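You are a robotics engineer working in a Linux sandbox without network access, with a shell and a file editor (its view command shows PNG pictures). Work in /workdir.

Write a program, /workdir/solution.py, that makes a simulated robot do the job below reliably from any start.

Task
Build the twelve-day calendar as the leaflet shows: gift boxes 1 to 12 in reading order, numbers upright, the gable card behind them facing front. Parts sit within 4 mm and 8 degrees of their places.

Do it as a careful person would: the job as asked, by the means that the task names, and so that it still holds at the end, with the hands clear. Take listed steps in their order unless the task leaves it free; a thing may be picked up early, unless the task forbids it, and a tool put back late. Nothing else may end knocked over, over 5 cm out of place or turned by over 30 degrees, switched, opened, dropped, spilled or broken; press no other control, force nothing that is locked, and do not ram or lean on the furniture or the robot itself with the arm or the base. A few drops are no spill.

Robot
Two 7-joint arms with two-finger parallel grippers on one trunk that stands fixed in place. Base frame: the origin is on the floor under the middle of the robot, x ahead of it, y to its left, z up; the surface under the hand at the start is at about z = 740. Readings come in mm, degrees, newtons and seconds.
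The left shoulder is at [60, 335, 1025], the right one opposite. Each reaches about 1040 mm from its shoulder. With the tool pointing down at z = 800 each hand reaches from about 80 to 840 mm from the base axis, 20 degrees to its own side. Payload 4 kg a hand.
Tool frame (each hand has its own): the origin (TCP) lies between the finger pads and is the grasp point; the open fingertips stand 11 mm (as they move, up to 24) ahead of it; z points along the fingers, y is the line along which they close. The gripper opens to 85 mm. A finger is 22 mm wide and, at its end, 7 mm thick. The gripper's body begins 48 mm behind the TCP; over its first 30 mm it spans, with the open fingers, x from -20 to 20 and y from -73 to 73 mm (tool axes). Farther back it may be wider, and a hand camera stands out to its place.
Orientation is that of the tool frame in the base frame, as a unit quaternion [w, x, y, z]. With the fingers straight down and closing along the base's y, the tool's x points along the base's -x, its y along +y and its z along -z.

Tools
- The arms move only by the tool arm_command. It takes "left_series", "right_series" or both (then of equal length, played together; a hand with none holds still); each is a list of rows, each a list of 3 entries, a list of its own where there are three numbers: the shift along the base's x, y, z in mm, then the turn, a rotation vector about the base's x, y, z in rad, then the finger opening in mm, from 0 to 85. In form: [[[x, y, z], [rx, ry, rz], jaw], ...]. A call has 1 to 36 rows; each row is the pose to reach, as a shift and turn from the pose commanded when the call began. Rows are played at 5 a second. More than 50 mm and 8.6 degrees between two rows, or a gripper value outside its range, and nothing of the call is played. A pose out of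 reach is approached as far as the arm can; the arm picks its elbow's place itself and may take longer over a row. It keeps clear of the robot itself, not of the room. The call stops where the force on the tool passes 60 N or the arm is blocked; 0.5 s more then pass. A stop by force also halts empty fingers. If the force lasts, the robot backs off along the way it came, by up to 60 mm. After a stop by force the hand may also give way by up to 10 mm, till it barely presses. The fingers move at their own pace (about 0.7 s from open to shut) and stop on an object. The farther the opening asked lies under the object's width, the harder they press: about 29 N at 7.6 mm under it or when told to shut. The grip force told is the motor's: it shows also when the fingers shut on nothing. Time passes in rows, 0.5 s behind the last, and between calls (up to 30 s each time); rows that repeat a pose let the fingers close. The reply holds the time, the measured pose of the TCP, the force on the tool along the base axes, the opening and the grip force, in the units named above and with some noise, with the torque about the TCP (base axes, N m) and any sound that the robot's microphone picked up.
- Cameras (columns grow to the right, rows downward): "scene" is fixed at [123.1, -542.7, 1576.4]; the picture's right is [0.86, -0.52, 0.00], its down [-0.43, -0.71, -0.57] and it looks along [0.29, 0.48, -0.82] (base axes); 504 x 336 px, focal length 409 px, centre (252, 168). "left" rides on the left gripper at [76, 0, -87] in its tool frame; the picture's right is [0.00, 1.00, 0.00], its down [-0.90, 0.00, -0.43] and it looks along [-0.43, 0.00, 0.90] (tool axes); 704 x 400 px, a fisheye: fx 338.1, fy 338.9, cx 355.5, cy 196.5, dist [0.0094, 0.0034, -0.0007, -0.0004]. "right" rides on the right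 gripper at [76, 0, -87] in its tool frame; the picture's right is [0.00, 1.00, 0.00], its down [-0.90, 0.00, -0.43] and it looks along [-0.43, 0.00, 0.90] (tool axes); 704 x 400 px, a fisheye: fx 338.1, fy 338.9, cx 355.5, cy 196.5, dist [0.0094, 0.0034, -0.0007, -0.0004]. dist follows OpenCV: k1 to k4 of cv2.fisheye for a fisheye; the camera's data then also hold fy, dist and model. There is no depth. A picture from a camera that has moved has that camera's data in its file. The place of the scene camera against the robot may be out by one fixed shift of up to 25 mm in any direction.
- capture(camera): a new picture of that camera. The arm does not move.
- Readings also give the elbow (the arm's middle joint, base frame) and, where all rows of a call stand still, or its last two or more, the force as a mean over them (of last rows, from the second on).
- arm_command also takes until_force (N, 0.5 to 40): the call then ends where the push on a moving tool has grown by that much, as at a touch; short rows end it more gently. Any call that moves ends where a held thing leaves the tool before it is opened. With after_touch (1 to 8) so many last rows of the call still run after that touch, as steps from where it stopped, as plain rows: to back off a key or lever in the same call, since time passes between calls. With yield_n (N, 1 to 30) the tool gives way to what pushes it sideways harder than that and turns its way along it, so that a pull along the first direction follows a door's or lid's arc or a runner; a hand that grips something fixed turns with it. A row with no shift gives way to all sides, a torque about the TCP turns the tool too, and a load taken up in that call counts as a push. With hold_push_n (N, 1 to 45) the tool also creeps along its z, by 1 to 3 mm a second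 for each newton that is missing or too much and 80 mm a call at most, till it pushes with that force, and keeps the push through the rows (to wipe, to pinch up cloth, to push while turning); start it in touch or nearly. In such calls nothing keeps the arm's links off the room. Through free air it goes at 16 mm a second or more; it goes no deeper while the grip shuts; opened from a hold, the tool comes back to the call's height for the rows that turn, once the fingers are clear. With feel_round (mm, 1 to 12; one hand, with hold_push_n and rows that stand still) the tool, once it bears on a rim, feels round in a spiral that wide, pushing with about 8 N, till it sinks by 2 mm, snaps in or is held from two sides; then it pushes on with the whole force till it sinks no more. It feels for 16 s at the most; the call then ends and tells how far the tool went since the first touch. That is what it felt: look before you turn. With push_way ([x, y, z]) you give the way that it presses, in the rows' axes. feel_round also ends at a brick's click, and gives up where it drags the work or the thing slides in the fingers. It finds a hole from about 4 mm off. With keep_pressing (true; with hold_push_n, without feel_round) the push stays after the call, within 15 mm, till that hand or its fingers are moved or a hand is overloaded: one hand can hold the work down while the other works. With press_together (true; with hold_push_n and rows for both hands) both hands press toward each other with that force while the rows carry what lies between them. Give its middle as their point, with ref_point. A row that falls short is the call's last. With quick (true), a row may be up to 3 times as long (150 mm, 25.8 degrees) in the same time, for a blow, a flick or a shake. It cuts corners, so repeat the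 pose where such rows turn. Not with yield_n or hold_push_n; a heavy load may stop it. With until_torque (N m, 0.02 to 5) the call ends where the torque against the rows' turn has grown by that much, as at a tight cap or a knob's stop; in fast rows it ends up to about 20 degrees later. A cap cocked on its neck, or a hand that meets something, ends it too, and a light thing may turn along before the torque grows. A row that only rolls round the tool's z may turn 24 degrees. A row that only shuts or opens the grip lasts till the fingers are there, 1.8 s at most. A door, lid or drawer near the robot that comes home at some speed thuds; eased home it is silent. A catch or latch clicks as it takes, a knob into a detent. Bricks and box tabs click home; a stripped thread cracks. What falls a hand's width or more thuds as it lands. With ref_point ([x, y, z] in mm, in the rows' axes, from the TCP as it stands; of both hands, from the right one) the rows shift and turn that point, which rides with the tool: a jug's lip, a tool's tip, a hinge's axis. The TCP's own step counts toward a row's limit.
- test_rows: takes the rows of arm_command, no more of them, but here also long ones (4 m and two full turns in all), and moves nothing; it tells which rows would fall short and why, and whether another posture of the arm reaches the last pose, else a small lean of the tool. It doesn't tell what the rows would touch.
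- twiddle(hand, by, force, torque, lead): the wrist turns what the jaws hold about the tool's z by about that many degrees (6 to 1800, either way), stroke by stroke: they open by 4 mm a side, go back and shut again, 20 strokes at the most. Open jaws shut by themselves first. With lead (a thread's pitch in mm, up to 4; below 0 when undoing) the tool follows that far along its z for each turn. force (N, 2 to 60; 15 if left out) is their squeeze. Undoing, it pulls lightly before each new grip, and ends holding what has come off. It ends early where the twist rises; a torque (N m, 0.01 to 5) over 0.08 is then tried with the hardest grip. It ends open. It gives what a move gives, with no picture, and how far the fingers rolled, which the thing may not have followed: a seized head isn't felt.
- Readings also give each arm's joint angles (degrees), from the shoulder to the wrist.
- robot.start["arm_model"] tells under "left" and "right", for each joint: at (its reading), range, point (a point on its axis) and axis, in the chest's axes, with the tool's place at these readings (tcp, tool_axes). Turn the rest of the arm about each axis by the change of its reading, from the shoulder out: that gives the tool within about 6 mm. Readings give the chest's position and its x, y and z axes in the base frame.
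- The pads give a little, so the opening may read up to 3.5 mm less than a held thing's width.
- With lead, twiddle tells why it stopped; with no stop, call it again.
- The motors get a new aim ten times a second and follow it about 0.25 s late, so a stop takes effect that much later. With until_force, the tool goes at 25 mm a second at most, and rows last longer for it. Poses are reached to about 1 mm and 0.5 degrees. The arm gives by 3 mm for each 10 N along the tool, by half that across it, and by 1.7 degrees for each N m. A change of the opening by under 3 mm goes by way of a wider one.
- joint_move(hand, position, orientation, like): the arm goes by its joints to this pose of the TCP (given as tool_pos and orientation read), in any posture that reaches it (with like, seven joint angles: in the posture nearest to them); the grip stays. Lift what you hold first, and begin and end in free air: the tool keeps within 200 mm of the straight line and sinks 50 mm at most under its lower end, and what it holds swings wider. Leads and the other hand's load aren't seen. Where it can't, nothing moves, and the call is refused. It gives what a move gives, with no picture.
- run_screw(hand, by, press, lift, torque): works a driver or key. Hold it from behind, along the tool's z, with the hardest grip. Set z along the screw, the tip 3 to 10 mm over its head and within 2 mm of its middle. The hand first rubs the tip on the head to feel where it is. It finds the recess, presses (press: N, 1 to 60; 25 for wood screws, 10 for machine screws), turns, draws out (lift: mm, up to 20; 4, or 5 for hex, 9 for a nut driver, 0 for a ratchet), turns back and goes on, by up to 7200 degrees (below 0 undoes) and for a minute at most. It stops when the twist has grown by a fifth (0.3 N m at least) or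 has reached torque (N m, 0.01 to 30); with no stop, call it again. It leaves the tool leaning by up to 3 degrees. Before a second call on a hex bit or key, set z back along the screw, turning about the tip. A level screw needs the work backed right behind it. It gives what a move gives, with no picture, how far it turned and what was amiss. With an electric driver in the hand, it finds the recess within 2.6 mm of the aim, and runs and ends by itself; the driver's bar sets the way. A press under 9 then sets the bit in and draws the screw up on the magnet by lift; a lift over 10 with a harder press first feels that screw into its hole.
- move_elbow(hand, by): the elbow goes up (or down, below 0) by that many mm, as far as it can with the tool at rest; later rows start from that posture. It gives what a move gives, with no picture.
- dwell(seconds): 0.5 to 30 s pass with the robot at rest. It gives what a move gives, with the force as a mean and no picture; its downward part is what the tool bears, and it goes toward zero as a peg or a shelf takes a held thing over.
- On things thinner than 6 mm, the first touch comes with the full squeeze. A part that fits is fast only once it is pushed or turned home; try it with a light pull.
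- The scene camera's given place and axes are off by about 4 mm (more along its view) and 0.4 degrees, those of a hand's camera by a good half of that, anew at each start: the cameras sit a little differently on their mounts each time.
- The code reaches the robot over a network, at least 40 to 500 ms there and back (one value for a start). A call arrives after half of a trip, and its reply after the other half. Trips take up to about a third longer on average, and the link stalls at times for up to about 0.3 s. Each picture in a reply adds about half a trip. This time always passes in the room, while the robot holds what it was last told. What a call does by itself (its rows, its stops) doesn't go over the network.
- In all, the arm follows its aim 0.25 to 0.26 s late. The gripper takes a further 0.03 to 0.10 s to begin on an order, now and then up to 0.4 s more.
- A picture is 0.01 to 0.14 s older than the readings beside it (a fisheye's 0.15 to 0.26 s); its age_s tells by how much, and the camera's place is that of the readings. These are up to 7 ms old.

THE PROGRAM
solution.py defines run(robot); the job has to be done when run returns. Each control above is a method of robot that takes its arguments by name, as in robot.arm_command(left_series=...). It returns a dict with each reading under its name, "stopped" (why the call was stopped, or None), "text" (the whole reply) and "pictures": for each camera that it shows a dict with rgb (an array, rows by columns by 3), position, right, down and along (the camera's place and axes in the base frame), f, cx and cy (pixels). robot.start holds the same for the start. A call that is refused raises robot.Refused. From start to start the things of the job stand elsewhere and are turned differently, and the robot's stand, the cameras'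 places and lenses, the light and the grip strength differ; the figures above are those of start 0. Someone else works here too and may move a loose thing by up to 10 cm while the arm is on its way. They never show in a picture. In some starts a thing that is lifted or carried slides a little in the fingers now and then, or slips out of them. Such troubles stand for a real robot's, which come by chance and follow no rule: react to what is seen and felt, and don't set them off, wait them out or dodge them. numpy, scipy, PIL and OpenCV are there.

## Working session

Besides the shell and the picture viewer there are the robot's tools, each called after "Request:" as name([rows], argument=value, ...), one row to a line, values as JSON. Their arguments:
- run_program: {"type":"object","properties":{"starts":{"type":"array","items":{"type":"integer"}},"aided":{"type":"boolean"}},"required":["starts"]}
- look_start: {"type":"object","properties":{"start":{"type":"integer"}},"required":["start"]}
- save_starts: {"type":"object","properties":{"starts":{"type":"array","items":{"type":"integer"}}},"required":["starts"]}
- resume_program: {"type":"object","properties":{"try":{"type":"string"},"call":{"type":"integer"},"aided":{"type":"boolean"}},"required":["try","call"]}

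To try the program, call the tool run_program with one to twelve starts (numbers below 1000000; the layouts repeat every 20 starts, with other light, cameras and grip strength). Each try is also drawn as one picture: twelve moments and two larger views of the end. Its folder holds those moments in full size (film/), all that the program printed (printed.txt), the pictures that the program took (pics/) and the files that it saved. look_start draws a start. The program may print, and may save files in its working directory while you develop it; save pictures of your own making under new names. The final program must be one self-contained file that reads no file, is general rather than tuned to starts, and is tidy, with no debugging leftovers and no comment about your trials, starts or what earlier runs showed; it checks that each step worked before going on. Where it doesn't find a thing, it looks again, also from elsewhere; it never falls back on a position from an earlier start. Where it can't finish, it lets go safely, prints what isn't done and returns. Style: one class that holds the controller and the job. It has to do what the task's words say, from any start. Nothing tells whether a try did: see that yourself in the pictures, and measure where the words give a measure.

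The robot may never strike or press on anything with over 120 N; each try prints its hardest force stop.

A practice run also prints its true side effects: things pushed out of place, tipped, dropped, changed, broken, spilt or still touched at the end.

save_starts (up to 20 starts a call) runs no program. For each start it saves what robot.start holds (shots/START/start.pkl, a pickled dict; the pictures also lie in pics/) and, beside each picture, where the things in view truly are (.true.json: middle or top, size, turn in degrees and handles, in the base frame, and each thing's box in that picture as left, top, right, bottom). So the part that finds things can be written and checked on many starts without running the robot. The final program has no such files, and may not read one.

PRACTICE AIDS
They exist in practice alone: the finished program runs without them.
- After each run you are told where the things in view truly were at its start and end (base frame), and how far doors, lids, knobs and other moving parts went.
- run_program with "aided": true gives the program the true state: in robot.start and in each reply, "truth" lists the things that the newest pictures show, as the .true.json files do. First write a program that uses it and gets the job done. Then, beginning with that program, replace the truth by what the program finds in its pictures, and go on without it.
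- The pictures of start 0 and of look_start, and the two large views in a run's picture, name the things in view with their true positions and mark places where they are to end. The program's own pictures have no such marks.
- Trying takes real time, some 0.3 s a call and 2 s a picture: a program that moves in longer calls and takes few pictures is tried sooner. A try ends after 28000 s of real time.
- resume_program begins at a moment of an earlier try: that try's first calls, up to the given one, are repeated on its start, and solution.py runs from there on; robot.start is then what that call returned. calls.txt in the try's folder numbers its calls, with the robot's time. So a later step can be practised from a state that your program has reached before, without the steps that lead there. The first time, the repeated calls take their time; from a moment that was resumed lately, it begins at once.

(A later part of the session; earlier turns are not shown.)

View /workdir/view/prev.png

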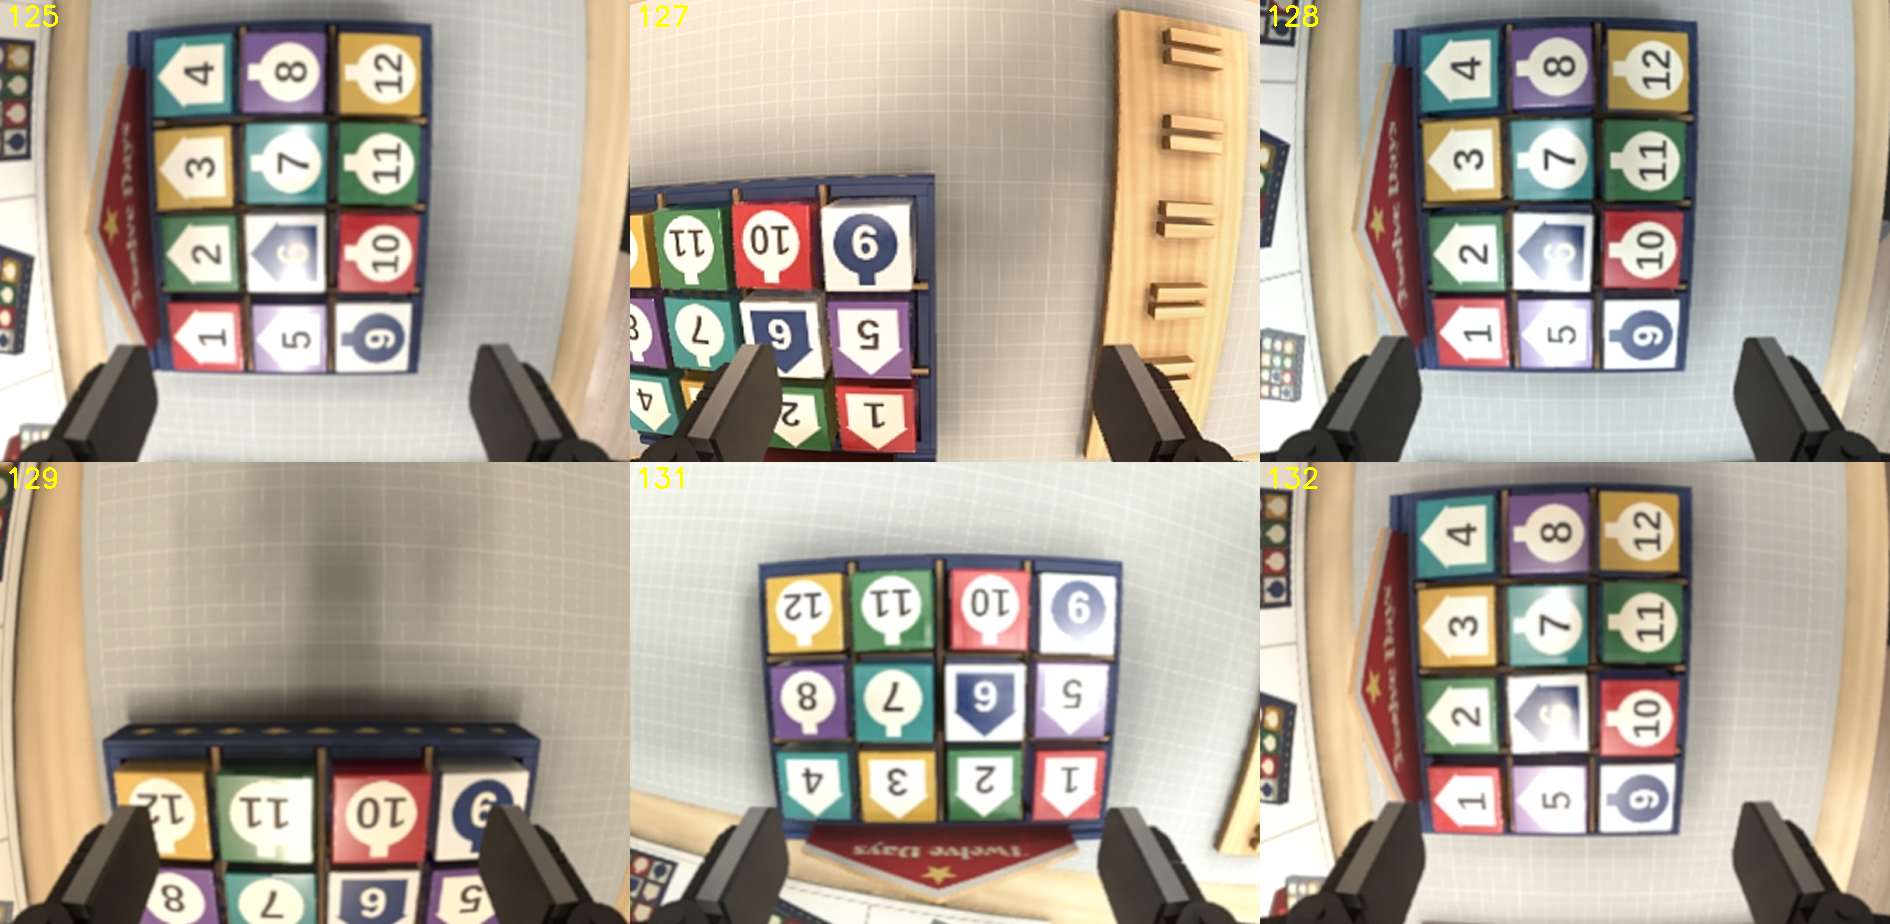

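```bash
cd /workdir; python3 - <<'E'
import glob, cv2, numpy as np
ims=[]
for p in ('runs/029_start127/pics/401_left.png','runs/029_start129/pics/394_left.png','runs/029_start129/pics/396_left.png'):
    im = cv2.imread(p)[:330,130:580]
    im = cv2.resize(im, None, fx=1.4, fy=1.4, interpolation=cv2.INTER_CUBIC)
    cv2.putText(im, p[9:], (5, 25), 0, .7, (0, 255, 255), 2)
    ims.append(im)
cv2.imwrite('view/prev.png', np.hstack(ims))
E
ls runs/029_start129/pics/*.png | sed 's/.*\///' | sort -n | tail -9; cat dev/sheet.py; sed -n 1,135p runs/029_start131/calls.txt | cut -c1-170
```

```text
363_right.png
370_right.png
376_left.png
384_left.png
394_left.png
396_left.png
398_left.png
400_left.png
403_left.png
import sys, glob, cv2, numpy as np
d, lo, hi = sys.argv[1], int(sys.argv[2]), int(sys.argv[3])
out = sys.argv[4] if len(sys.argv) > 4 else 'view/sheet.png'
ps = [p for p in sorted(glob.glob(d + '/pics/*.png')) if lo <= int(p.split('/')[-1].split('_')[0]) <= hi and 'scene' not in p]
cols = 5 if len(ps) <= 30 else 8
w = 1900 // cols
ims = []
for p in ps:
    im = cv2.resize(cv2.imread(p), (w, w * 400 // 704), interpolation=cv2.INTER_AREA)
    cv2.putText(im, p.split('/')[-1][:5], (3, 16), 0, .55, (0, 255, 255), 2); ims.append(im)
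while len(ims) % cols: ims.append(ims[0] * 0)
cv2.imwrite(out, np.vstack([np.hstack(ims[k:k+cols]) for k in range(0, len(ims), cols)]))
1 6.4 s joint_move
2 15.2 s joint_move
3 18.0 s arm_command
4 18.4 s capture
5 21.0 s arm_command
6 21.4 s capture
7 24.4 s arm_command
8 26.7 s joint_move
9 29.4 s arm_command
10 29.8 s capture
11 33.8 s arm_command
12 34.2 s capture
13 38.1 s arm_command
14 38.4 s capture
15 43.1 s arm_command
16 43.5 s capture
17 45.6 s arm_command
18 47.3 s joint_move
19 52.0 s arm_command
20 52.3 s capture
21 56.3 s arm_command
22 56.7 s capture
23 60.5 s arm_command
24 61.1 s capture
25 66.5 s arm_command
26 66.9 s capture
27 71.6 s arm_command
28 72.0 s capture
29 76.2 s arm_command
30 77.5 s arm_command
31 79.7 s arm_command
32 81.5 s arm_command
33 83.1 s arm_command
34 84.7 s arm_command
35 87.5 s arm_command
36 87.8 s capture
37 95.7 s arm_command
38 98.4 s arm_command
39 100.9 s arm_command
40 102.4 s arm_command
41 104.6 s arm_command
42 108.2 s arm_command
43 109.2 s arm_command
44 110.5 s arm_command
45 112.9 s arm_command
46 113.2 s capture
47 117.6 s arm_command
48 118.8 s arm_command
49 121.2 s arm_command
50 123.0 s arm_command
51 124.5 s arm_command
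52 125.9 s arm_command
53 128.8 s arm_command
54 129.2 s capture
55 134.8 s arm_command
56 137.1 s arm_command
57 140.1 s arm_command
58 141.5 s arm_command
59 142.8 s arm_command
60 144.5 s arm_command
61 144.9 s capture
62 152.7 s arm_command
63 155.0 s arm_command
64 157.7 s arm_command
65 159.1 s arm_command
66 160.5 s arm_command
67 162.2 s arm_command
68 162.5 s capture
69 168.2 s arm_command
70 170.5 s arm_command
71 173.5 s arm_command
72 174.9 s arm_command
73 176.1 s arm_command
74 177.9 s arm_command
75 178.2 s capture
76 186.1 s arm_command
77 188.4 s arm_command
78 191.0 s arm_command
79 192.7 s arm_command
80 194.1 s arm_command
81 195.8 s arm_command
82 196.1 s capture
83 197.7 s arm_command
84 201.1 s arm_command
85 201.5 s capture
86 206.1 s arm_command
87 206.5 s capture
88 214.4 s arm_command
89 216.7 s arm_command
90 219.4 s arm_command
91 221.1 s arm_command
92 223.7 s arm_command
93 225.0 s arm_command
94 228.3 s arm_command
95 231.4 s arm_command
96 233.4 s arm_command
97 234.9 s arm_command
98 236.3 s arm_command
99 239.7 s arm_command
100 240.1 s capture
101 244.3 s arm_command
102 245.6 s arm_command
103 247.9 s arm_command
104 249.8 s arm_command
105 251.2 s arm_command
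106 252.8 s arm_command
107 255.8 s arm_command
108 256.1 s capture
109 264.1 s arm_command
110 266.8 s arm_command
111 268.9 s arm_command
112 270.4 s arm_command
113 272.6 s arm_command
114 276.1 s arm_command
115 277.3 s arm_command
116 278.6 s arm_command
117 281.2 s arm_command
118 281.5 s capture
119 285.7 s arm_command
120 287.0 s arm_command
121 289.3 s arm_command
122 291.1 s arm_command
123 292.6 s arm_command
124 294.0 s arm_command
125 297.7 s arm_command
126 298.1 s capture
127 306.0 s arm_command
128 309.1 s arm_command
129 310.8 s arm_command
130 312.3 s arm_command
131 314.5 s arm_command
132 317.9 s arm_command
133 319.0 s arm_command
134 320.2 s arm_command
135 322.9 s arm_command
```

View /workdir/view/prev.png

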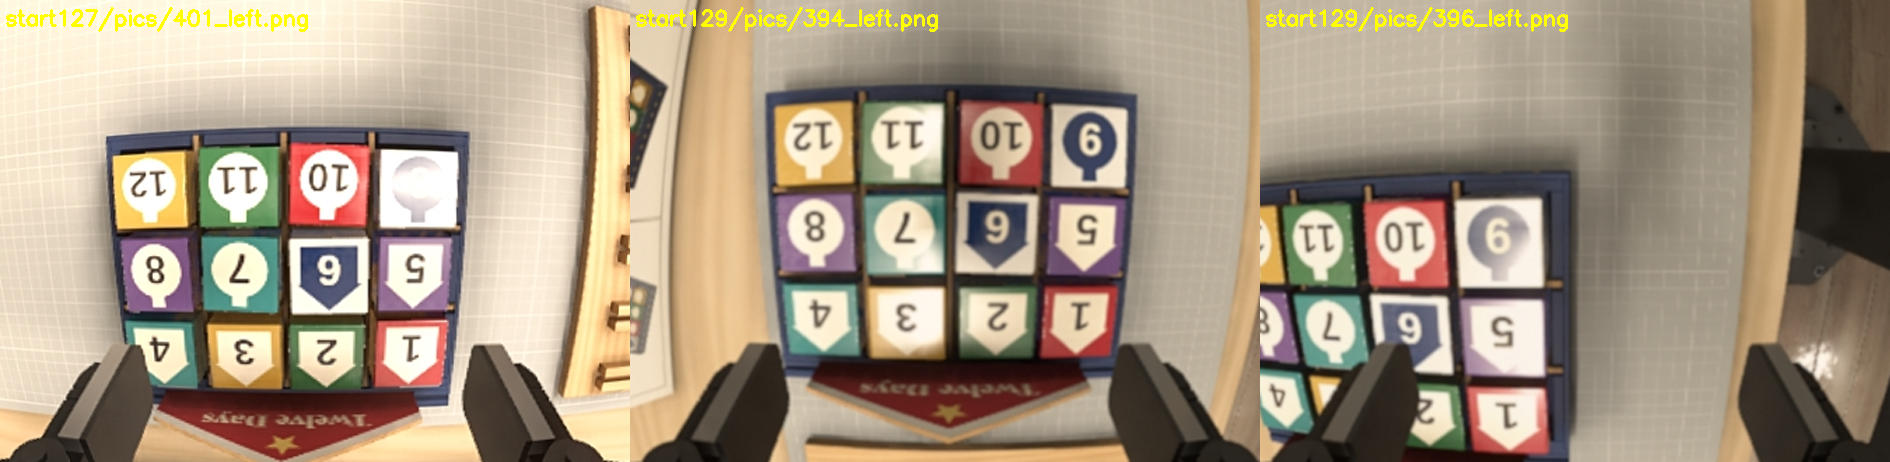

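```bash
cd /workdir; python3 dev/sheet.py runs/029_start131 20 126; grep -n "def " src/d_job.py; wc -l src/*.py
```

```text
3:    def find_frame(self, views):
20:    def shift_frame(self, frame):
25:    def search_frame(self):
30:    def frame_edges(self, view, axis):
48:    def track_labels(self, view):
61:    def track_frame(self, view):
77:    def overlook_frame(self, hand):
88:    def frame_in_place(self, hand, view):
96:    def calibrate(self, hand):
111:    def find_boxes(self, views):
119:    def survey(self):
145:    def rack_place(slot):
148:    def find_rack(self, views):
164:    def search_rack(self):
169:    def measure_racked(self, slot):
186:    def meets_card(self, where):
193:    def plate_options(self, hand, slot, source, place, alongs, depth):
210:    def pick_plate(self, slot, place):
228:    def aim_plate(self, hand, kind, held, place):
251:    def level_plate(self, hand, kind, held, place):
260:    def put_plate(self, hand, kind, held, place):
282:    def seat_plate(self, hand, kind, place):
295:    def set_plate(self, slot, place):
305:    def divider_place(axis, line):
311:    def set_divider(self, slot, axis, line):
318:    def cell(number):
323:    def update_boxes(self, views):
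331:    def search_box(self, number):
344:    def see_box_at(self, view, number, goal):
354:    def count_seated(self, view, number):
362:    def obstacles(self, number):
364:        def ring(half_x, half_y):
374:    def finger_room(self, number, where):
380:    def has_neighbour(self, number, grip):
385:    def box_options(self, number, source, goal, final):
403:    def over(base, point, half_x, half_y):
406:    def free_spots(self, number):
416:    def stopover(self, number):
428:    def pick_box(self, number, hand, grip):
452:    def see_held_box(self, view, number, held):
467:    def carry_height(self, hand, target, held):
475:    def aim_box(self, number, hand, held, spot):
492:    def enter_cell(self, number, hand, held, radius):
503:    def put_box(self, number, hand, held, spot):
520:    def confirm_box(self, number, hand, grip):
532:    def set_box(self, number):
  247 src/a_head.py
  402 src/b_see.py
  267 src/c_move.py
  559 src/d_job.py
  187 src/e_hunt.py
  153 src/f_rescue.py
   54 src/g_main.py
 1869 total
```

View /workdir/view/sheet.png

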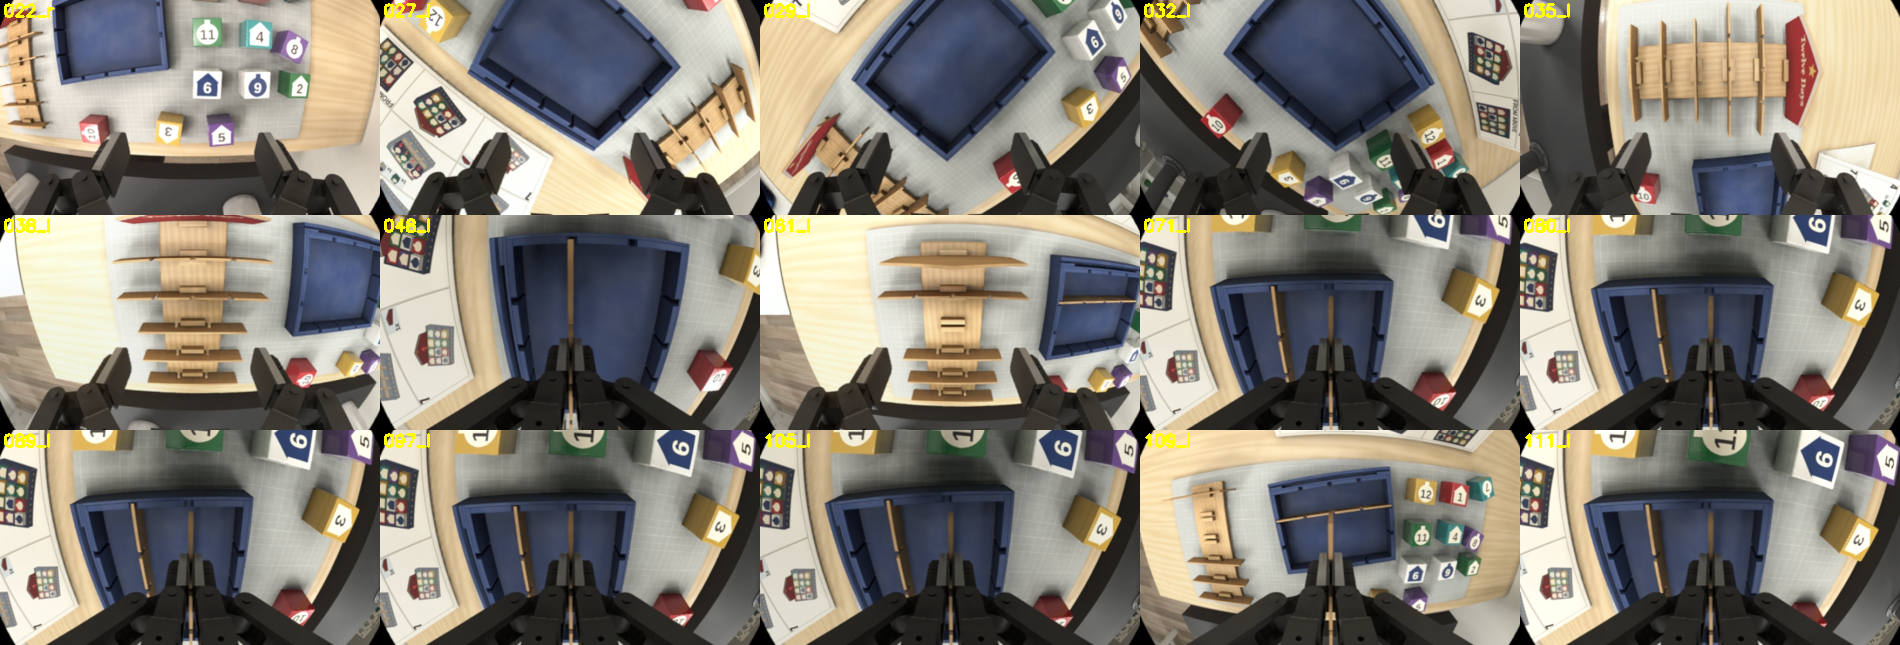

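```bash
cd /workdir; sed -n 1,110p src/d_job.py; sed -n 143,316p src/d_job.py
```

```text
    # ------------------------------------------------------------------ survey

    def find_frame(self, views):
        """Finds the frame anew by its rim or the boxes in it; False if the views hide it."""
        guesses = [self.spot_frame(views)]
        for box in self.spot_boxes(views[0], MAT_Z + FLOOR + BOX_HEIGHT) if self.seated else ():
            number = max(box.scores, key=box.scores.get)
            if number in self.seated:
                guesses.append(box.where @ np.linalg.inv(self.cell(number)))
        frame, share = max((self.fit_outline(views, guess, [FRAME], ON_TABLE, (16, 8, 5))
                            for guess in guesses if guess is not None),
                           key=lambda fit: fit[1], default=(None, 0))
        if share < .25:
            return False
        if self.frame is not None and abs(offset(self.frame, frame)[3]) > 90:
            frame = frame @ pose(yaw=180)
        self.shift_frame(frame)
        return True

    def shift_frame(self, frame):
        for number in self.seated:
            self.boxes[number] = frame @ np.linalg.inv(self.frame) @ self.boxes[number]
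        self.frame = frame

    def search_frame(self):
        near = np.array([550, 0, MAT_Z]) if self.frame is None else self.frame[:3, 3]
        if not any(self.find_frame([view]) for view in self.sweep(near)):
            raise RuntimeError('the frame is not to be found')

    def frame_edges(self, view, axis):
        """The top edges of the frame and its dividers that lie across one of its axes."""
        counts, middle = (4, 3), np.array([0, GRID_Y, RIM])
        across, along = np.eye(3)[axis], np.eye(3)[1 - axis]
        inner, outer = [], []
        for side in (-1, 1):
            run = np.outer((-1, 1), np.cross((0, 0, 1), side * across))
            for k, j in product(range(counts[axis]), range(counts[1 - axis])):
                if (axis, k + (side > 0)) in self.walls:
                    cell = ((k - (counts[axis] - 1) / 2) * across
                            + (j - (counts[1 - axis] - 1) / 2) * along)
                    inner.append(middle + PITCH * cell + side * across * CELL / 2 + run * 20)
            half = np.array([FRAME_X, FRAME_Y, 0])
            if side * offset(self.frame, view.eye)[axis] < half[axis]:
                outer.append((0, 0, RIM) + half * (side * across - run))
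        return [SimpleNamespace(edges=np.array(edges), material=material)
                for edges, material in ((inner, 'pale'), (outer, 'blue'))]

    def track_labels(self, view):
        """Follows small shifts of the frame by the boxes in it; False if too few are seen."""
        to_frame = np.linalg.inv(self.frame)
        labels = [SimpleNamespace(edges=placed(to_frame @ self.boxes[n], LABEL[n].edges),
                                  material=LABEL[n].material) for n in self.seated]
        if len(labels) < 3:
            return False
        frame, share = self.fit_outline([view], self.frame, labels, NEARLY_STILL, (9, 5, 3))
        seen = share > .4 and self.support([view], frame, labels)[0] > 60
        if seen:
            self.shift_frame(frame)
        return seen

    def track_frame(self, view):
        """Follows small shifts of the frame in a close picture; False if it is not seen there."""
        by_labels = self.track_labels(view)
        for number in self.seated:
            self.hide(view, placed(self.boxes[number], BOX_ABOVE_RIM), 1)
        edges = [self.frame_edges(view, axis) for axis in (0, 1)]
        frame, _ = self.fit_outline([view], self.frame, sum(edges, []), NEARLY_STILL,
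                                    (4, 2) if by_labels else (9, 5, 2))
        shift = offset(self.frame, frame)
        agree, seen = np.array([self.support([view], frame, shapes) for shapes in edges]).T
        if agree.sum() < 40 or ((seen > 30) & (agree < .4 * seen)).any():
            return by_labels
        shift[:2] *= agree > 12
        self.shift_frame(self.frame @ pose(*(shift / 3 if by_labels else shift)))
        return True

    def overlook_frame(self, hand):
        """Finds the frame anew from higher up, with whatever is in the hand."""
        for dx, dy in ((0, 0), (0, 120), (0, -120), (-120, 0)):
            view = self.look(hand, self.frame[:3, 3] + [dx, dy, 0], 340, jaw=None)
            if self.load:
                self.hide(view, placed(view.tool @ self.load.held, self.load.corners))
            if self.find_frame([view]):
                self.track_frame(view)
                return
        raise RuntimeError('the frame is not to be found')

    def frame_in_place(self, hand, view):
        """Updates the frame from a close picture; False if the hand has to follow it."""
        before = self.frame
        if self.track_frame(view):
            return apart(before, self.frame) < 8
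        self.overlook_frame(hand)
        return False

    def calibrate(self, hand):
        """Looks at the frame from three sides, to learn the camera's seat and the frame's pose."""
        for _ in range(3):
            middle = placed(self.frame, (0, 0, RIM))
            bearing = self.bearing(hand, middle)
            views = [self.look(hand, middle, distance, bearing + turn, pitch, 12 - pitch)
                     for turn, distance, pitch in ((-95, 200, -5), (0, 215, 10), (95, 200, -5))]
            self.frame, _ = self.fit_outline(views, self.frame, [FRAME], ON_TABLE, (24, 12))
            if self.fit_mounts(views, hand):
                self.frame = self.face_front(views, self.frame)
                return views
            if not self.find_frame(views[-1:]):
                self.search_frame()
        raise RuntimeError('the frame could not be measured')


    @staticmethod
    def rack_place(slot):
        return pose(0, (slot - 2.5) * RACK_PITCH)

    def find_rack(self, views):
        """Finds the rack in some views and makes sure of it by a look at the card's red face."""
        rack = self.spot_rack(views, self.racked)
        if rack is None:
            return False
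        yaw = min(coords(rack)[3] + np.array([0, 180]), key=lambda yaw: abs(wrap(yaw - 200)))
        view = self.look('left', rack[:3, 3], 290, yaw, 15, 0)
        closer = self.spot_rack([view], self.racked)
        cards = [(rack if closer is None else closer) @ pose(yaw=yaw) @ self.rack_place(slot)
                 for yaw in (0, 180) for slot in (CARD - 1, CARD, CARD + 1)]
        card, share = max((self.fit_outline([view], card, [CARD_FACE], ON_TABLE, (14, 8, 4))
                           for card in cards), key=lambda fit: fit[1])
        if share > .35:
            self.rack = card @ np.linalg.inv(self.rack_place(CARD))
        return share > .35

    def search_rack(self):
        near = (self.frame if self.rack is None else self.rack)[:3, 3]
        if not any(self.find_rack([view]) for view in self.sweep(near)):
            raise RuntimeError('the rack is not to be found')

    def measure_racked(self, slot):
        """The pose of a part in the rack from a close look; None if it is not there."""
        kind = RACK_ORDER[slot]
        expected = self.rack @ self.rack_place(slot)
        yaw = coords(self.rack)[3] - 90
        if kind == 'card':
            view = self.look('left', placed(expected, (0, -75, 0)), 270, yaw, 15, 0)
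            where, share = self.fit_outline([view], expected, [CARD_FACE], ON_TABLE)
        else:
            view = self.look('left', placed(expected, (0, 0, 15)), 235, yaw, 0, 17)
            where, share = self.fit_outline([view], expected, [PLATE[kind]], ON_TABLE)
        if share < .35:
            return None
        if slot in self.racked:
            self.rack = where @ np.linalg.inv(self.rack_place(slot))
        return where

    def meets_card(self, where):
        """Whether the gripper or its camera at this pose would meet the card in the rack."""
        x, y, z = placed(np.linalg.inv(where) @ self.rack @ self.rack_place(CARD), CARD_TOP).T
        knuckles = (np.abs(x) < 26) & (np.abs(y) < 76) & (z > 25)
        camera = (np.abs(x + 30) < 78) & (np.abs(y) < 48) & (z > 60)
        return CARD in self.racked and (knuckles | camera).any()

    def plate_options(self, hand, slot, source, place, alongs, depth):
        """Ways to pinch a part and set it in as (cost, grip, place as turned), best first."""
        kind = RACK_ORDER[slot]
        top = PLATE_OUTLINE[kind][-1][1]
        flips = (0,) if kind == 'card' else (0, 180)
        options = []
        for along, side, flip, lean in product(alongs, (0, 180), flips, (0, 10, -10, 20, -20)):
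            grip = pose(yaw=side) @ pose(-along, 0, top - depth, 0, lean) @ pose(z=self.tip(0))
            goal = self.frame @ place @ pose(yaw=flip)
            ends = (source @ pose(z=25) @ grip, goal @ pose(z=RIM + 10) @ grip)
            cost = abs(lean) + sum(3 * max(self.stretch(hand, p) - ARM_REACH + 12, 0)
                                   + max(abs(self.twist(hand, p)) - 110, 0) ** 2 / 50 for p in ends)
            cost += abs(self.twist(hand, ends[0]) - self.twist(hand, ends[1])) / 60 + abs(along) / 5
            cost += 40 * (slot != CARD and self.meets_card(goal @ grip))
            options.append((cost, grip, place @ pose(yaw=flip)))
        return sorted(options, key=lambda option: option[0])

    def pick_plate(self, slot, place):
        """Takes a part from the rack or from where it fell; gives its place as turned, or None."""
        kind = RACK_ORDER[slot]
        along, depth = (68, 12) if slot == CARD - 1 else (PINCH_ALONG[kind][0], PINCH_DEPTH[kind])
        for _ in range(3 if slot in self.racked else 1):
            source = self.measure_racked(slot)
            if source is not None:
                _, grip, turned = self.plate_options('left', slot, source, place, [along], depth)[0]
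                if self.take('left', source, grip, 3, 20, PLATE[kind].corners):
                    self.racked.discard(slot)
                    return turned
            elif slot in self.racked:
                self.search_rack()
        if slot in self.racked:
            self.racked.discard(slot)
            self.last_held = (self.rack @ self.rack_place(slot))[:3, 3]
        return self.recover_plate(slot, place)

    def aim_plate(self, hand, kind, held, place):
        """Brings a held part over its slot; gives its pose in the hand as seen there."""
        hover = pose(z=DEPTH + (30 if kind == 'card' else 20))
        lowest = placed(held, PLATE[kind].corners)[:, 2].min()
        height = MAT_Z + (70 if kind == 'card' else 130) - lowest
        for _ in range(5):
            target = self.frame @ place @ hover @ np.linalg.inv(held)
            near = apart(target, self.aim[hand]) < 15
            arrived = self.load and self.travel(hand, target, 0 if near else height)
            if not self.load:
                return None
            if not arrived:
                continue
            view = self.shoot(hand)
            where, share = self.fit_outline([view], view.tool @ held, [PLATE[kind]],
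                                            (3, 1, FIXED, .3, FIXED, FIXED), (10, 5, 3))
            if share > .5:
                held = np.linalg.inv(view.tool) @ where
            self.hide(view, placed(where, PLATE[kind].corners))
            if self.frame_in_place(hand, view):
                return held
        raise RuntimeError(f'the {NAMES[kind]} could not be brought over its slot')

    def level_plate(self, hand, kind, held, place):
        """Sets a held part on the level tops beside its slot, which rights it in the fingers."""
        rest = self.frame @ place @ pose(0, -22, BOX_HEIGHT if kind == 'card' else DEPTH)
        above = rest @ pose(z=20) @ np.linalg.inv(held)
        self.move(hand, self.at_height(self.aim[hand], above[2, 3]), above, step=10)
        height = np.clip(self.lower(hand, rest, held, -8, 14), -6, 10)
        self.move(hand, above, step=10)
        return held @ pose(z=-height)

    def put_plate(self, hand, kind, held, place):
        """Lowers a held part into its slot and lets go; False if it left the fingers on the way."""
        for radius in (2, 2.5, 3, 3.5, 3.5):
            held = self.aim_plate(hand, kind, held, place)
            if held is None:
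                return False
            goal = self.frame @ place
            height = self.spiral(hand, goal, held, DEPTH + 6, DEPTH - 8, radius)
            hangs = abs(np.dot(self.state[hand + '_torque'], goal[:3, 1])) > .16
            if not self.load:
                break
            if height < DEPTH - 5.5 and not hangs:
                height = self.lower(hand, goal, held, -5, 10)
                if height > 6:
                    self.spiral(hand, goal, held, height, -3, 1, touch=14)
                break
            held = self.level_plate(hand, kind, held, place)
        else:
            raise RuntimeError(f'the {NAMES[kind]} does not go into its slot')
        self.release(hand, 16, 45)
        return True

    def seat_plate(self, hand, kind, place):
        """Presses a part home; True if its top is then felt at the right height."""
        half, shoulder = PLATE_OUTLINE[kind][2]
        top = pose(z=PLATE_OUTLINE[kind][-1][1])
        for force in (9, 14, 20):
            height = self.press(hand, self.frame @ place @ top, force)
            if abs(height) < 2.5:
                return True
            self.overlook_frame(hand)
            for side in (-1, 1) if height > 0 and kind != 'card' else ():
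                self.press(hand, self.frame @ place @ pose(side * (half - 14), 0, shoulder), force)
        return False

    def set_plate(self, slot, place):
        kind = RACK_ORDER[slot]
        for _ in range(6):
            turned = self.pick_plate(slot, place)
            if (self.load and self.put_plate(self.active, kind, self.load.held, turned)
                    and self.seat_plate(self.active, kind, place)):
                return
        raise RuntimeError(f'the {NAMES[kind]} could not be set in')

    @staticmethod
    def divider_place(axis, line):
        """A line of the grid; the lines are counted along one of the frame's axes."""
        if axis == 0:
            return pose((line - 2) * PITCH, GRID_Y, FLOOR, 90)
        return pose(0, GRID_Y + (line - 1.5) * PITCH, FLOOR)

    def set_divider(self, slot, axis, line):
        self.set_plate(slot, self.divider_place(axis, line))
        self.walls.add((axis, line))

    # ------------------------------------------------------------------ boxes
```

```bash
cd /workdir; ls runs/029_start131/pics | head -60 | tr '\n' ' '; python3 - <<'E'
import cv2, numpy as np
ims=[]
for n in ('048','071','080','089','105','111'):
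    im = cv2.imread(f'runs/029_start131/pics/{n}_left.png')[20:330,130:580]
    im = cv2.resize(im, None, fx=1.4, fy=1.4, interpolation=cv2.INTER_CUBIC)
    cv2.putText(im, n, (5, 25), 0, .9, (0, 255, 255), 2)
    ims.append(im)
cv2.imwrite('view/prev.png', np.vstack([np.hstack(ims[:3]), np.hstack(ims[3:])]))
E
```

```text
000_left.json 000_left.png 000_right.json 000_right.png 000_scene.json 000_scene.png 006_left.json 006_left.png 009_right.json 009_right.png 014_right.json 014_right.png 017_right.json 017_right.png 019_right.json 019_right.png 022_right.json 022_right.png 027_left.json 027_left.png 029_left.json 029_left.png 032_left.json 032_left.png 035_left.json 035_left.png 038_left.json 038_left.png 048_left.json 048_left.png 061_left.json 061_left.png 071_left.json 071_left.png 080_left.json 080_left.png 089_left.json 089_left.png 097_left.json 097_left.png 105_left.json 105_left.png 109_left.json 109_left.png 111_left.json 111_left.png 127_left.json 127_left.png 136_left.json 136_left.png 148_left.json 148_left.png 157_left.json 157_left.png 168_left.json 168_left.png 177_left.json 177_left.png 188_left.json 188_left.png 
```

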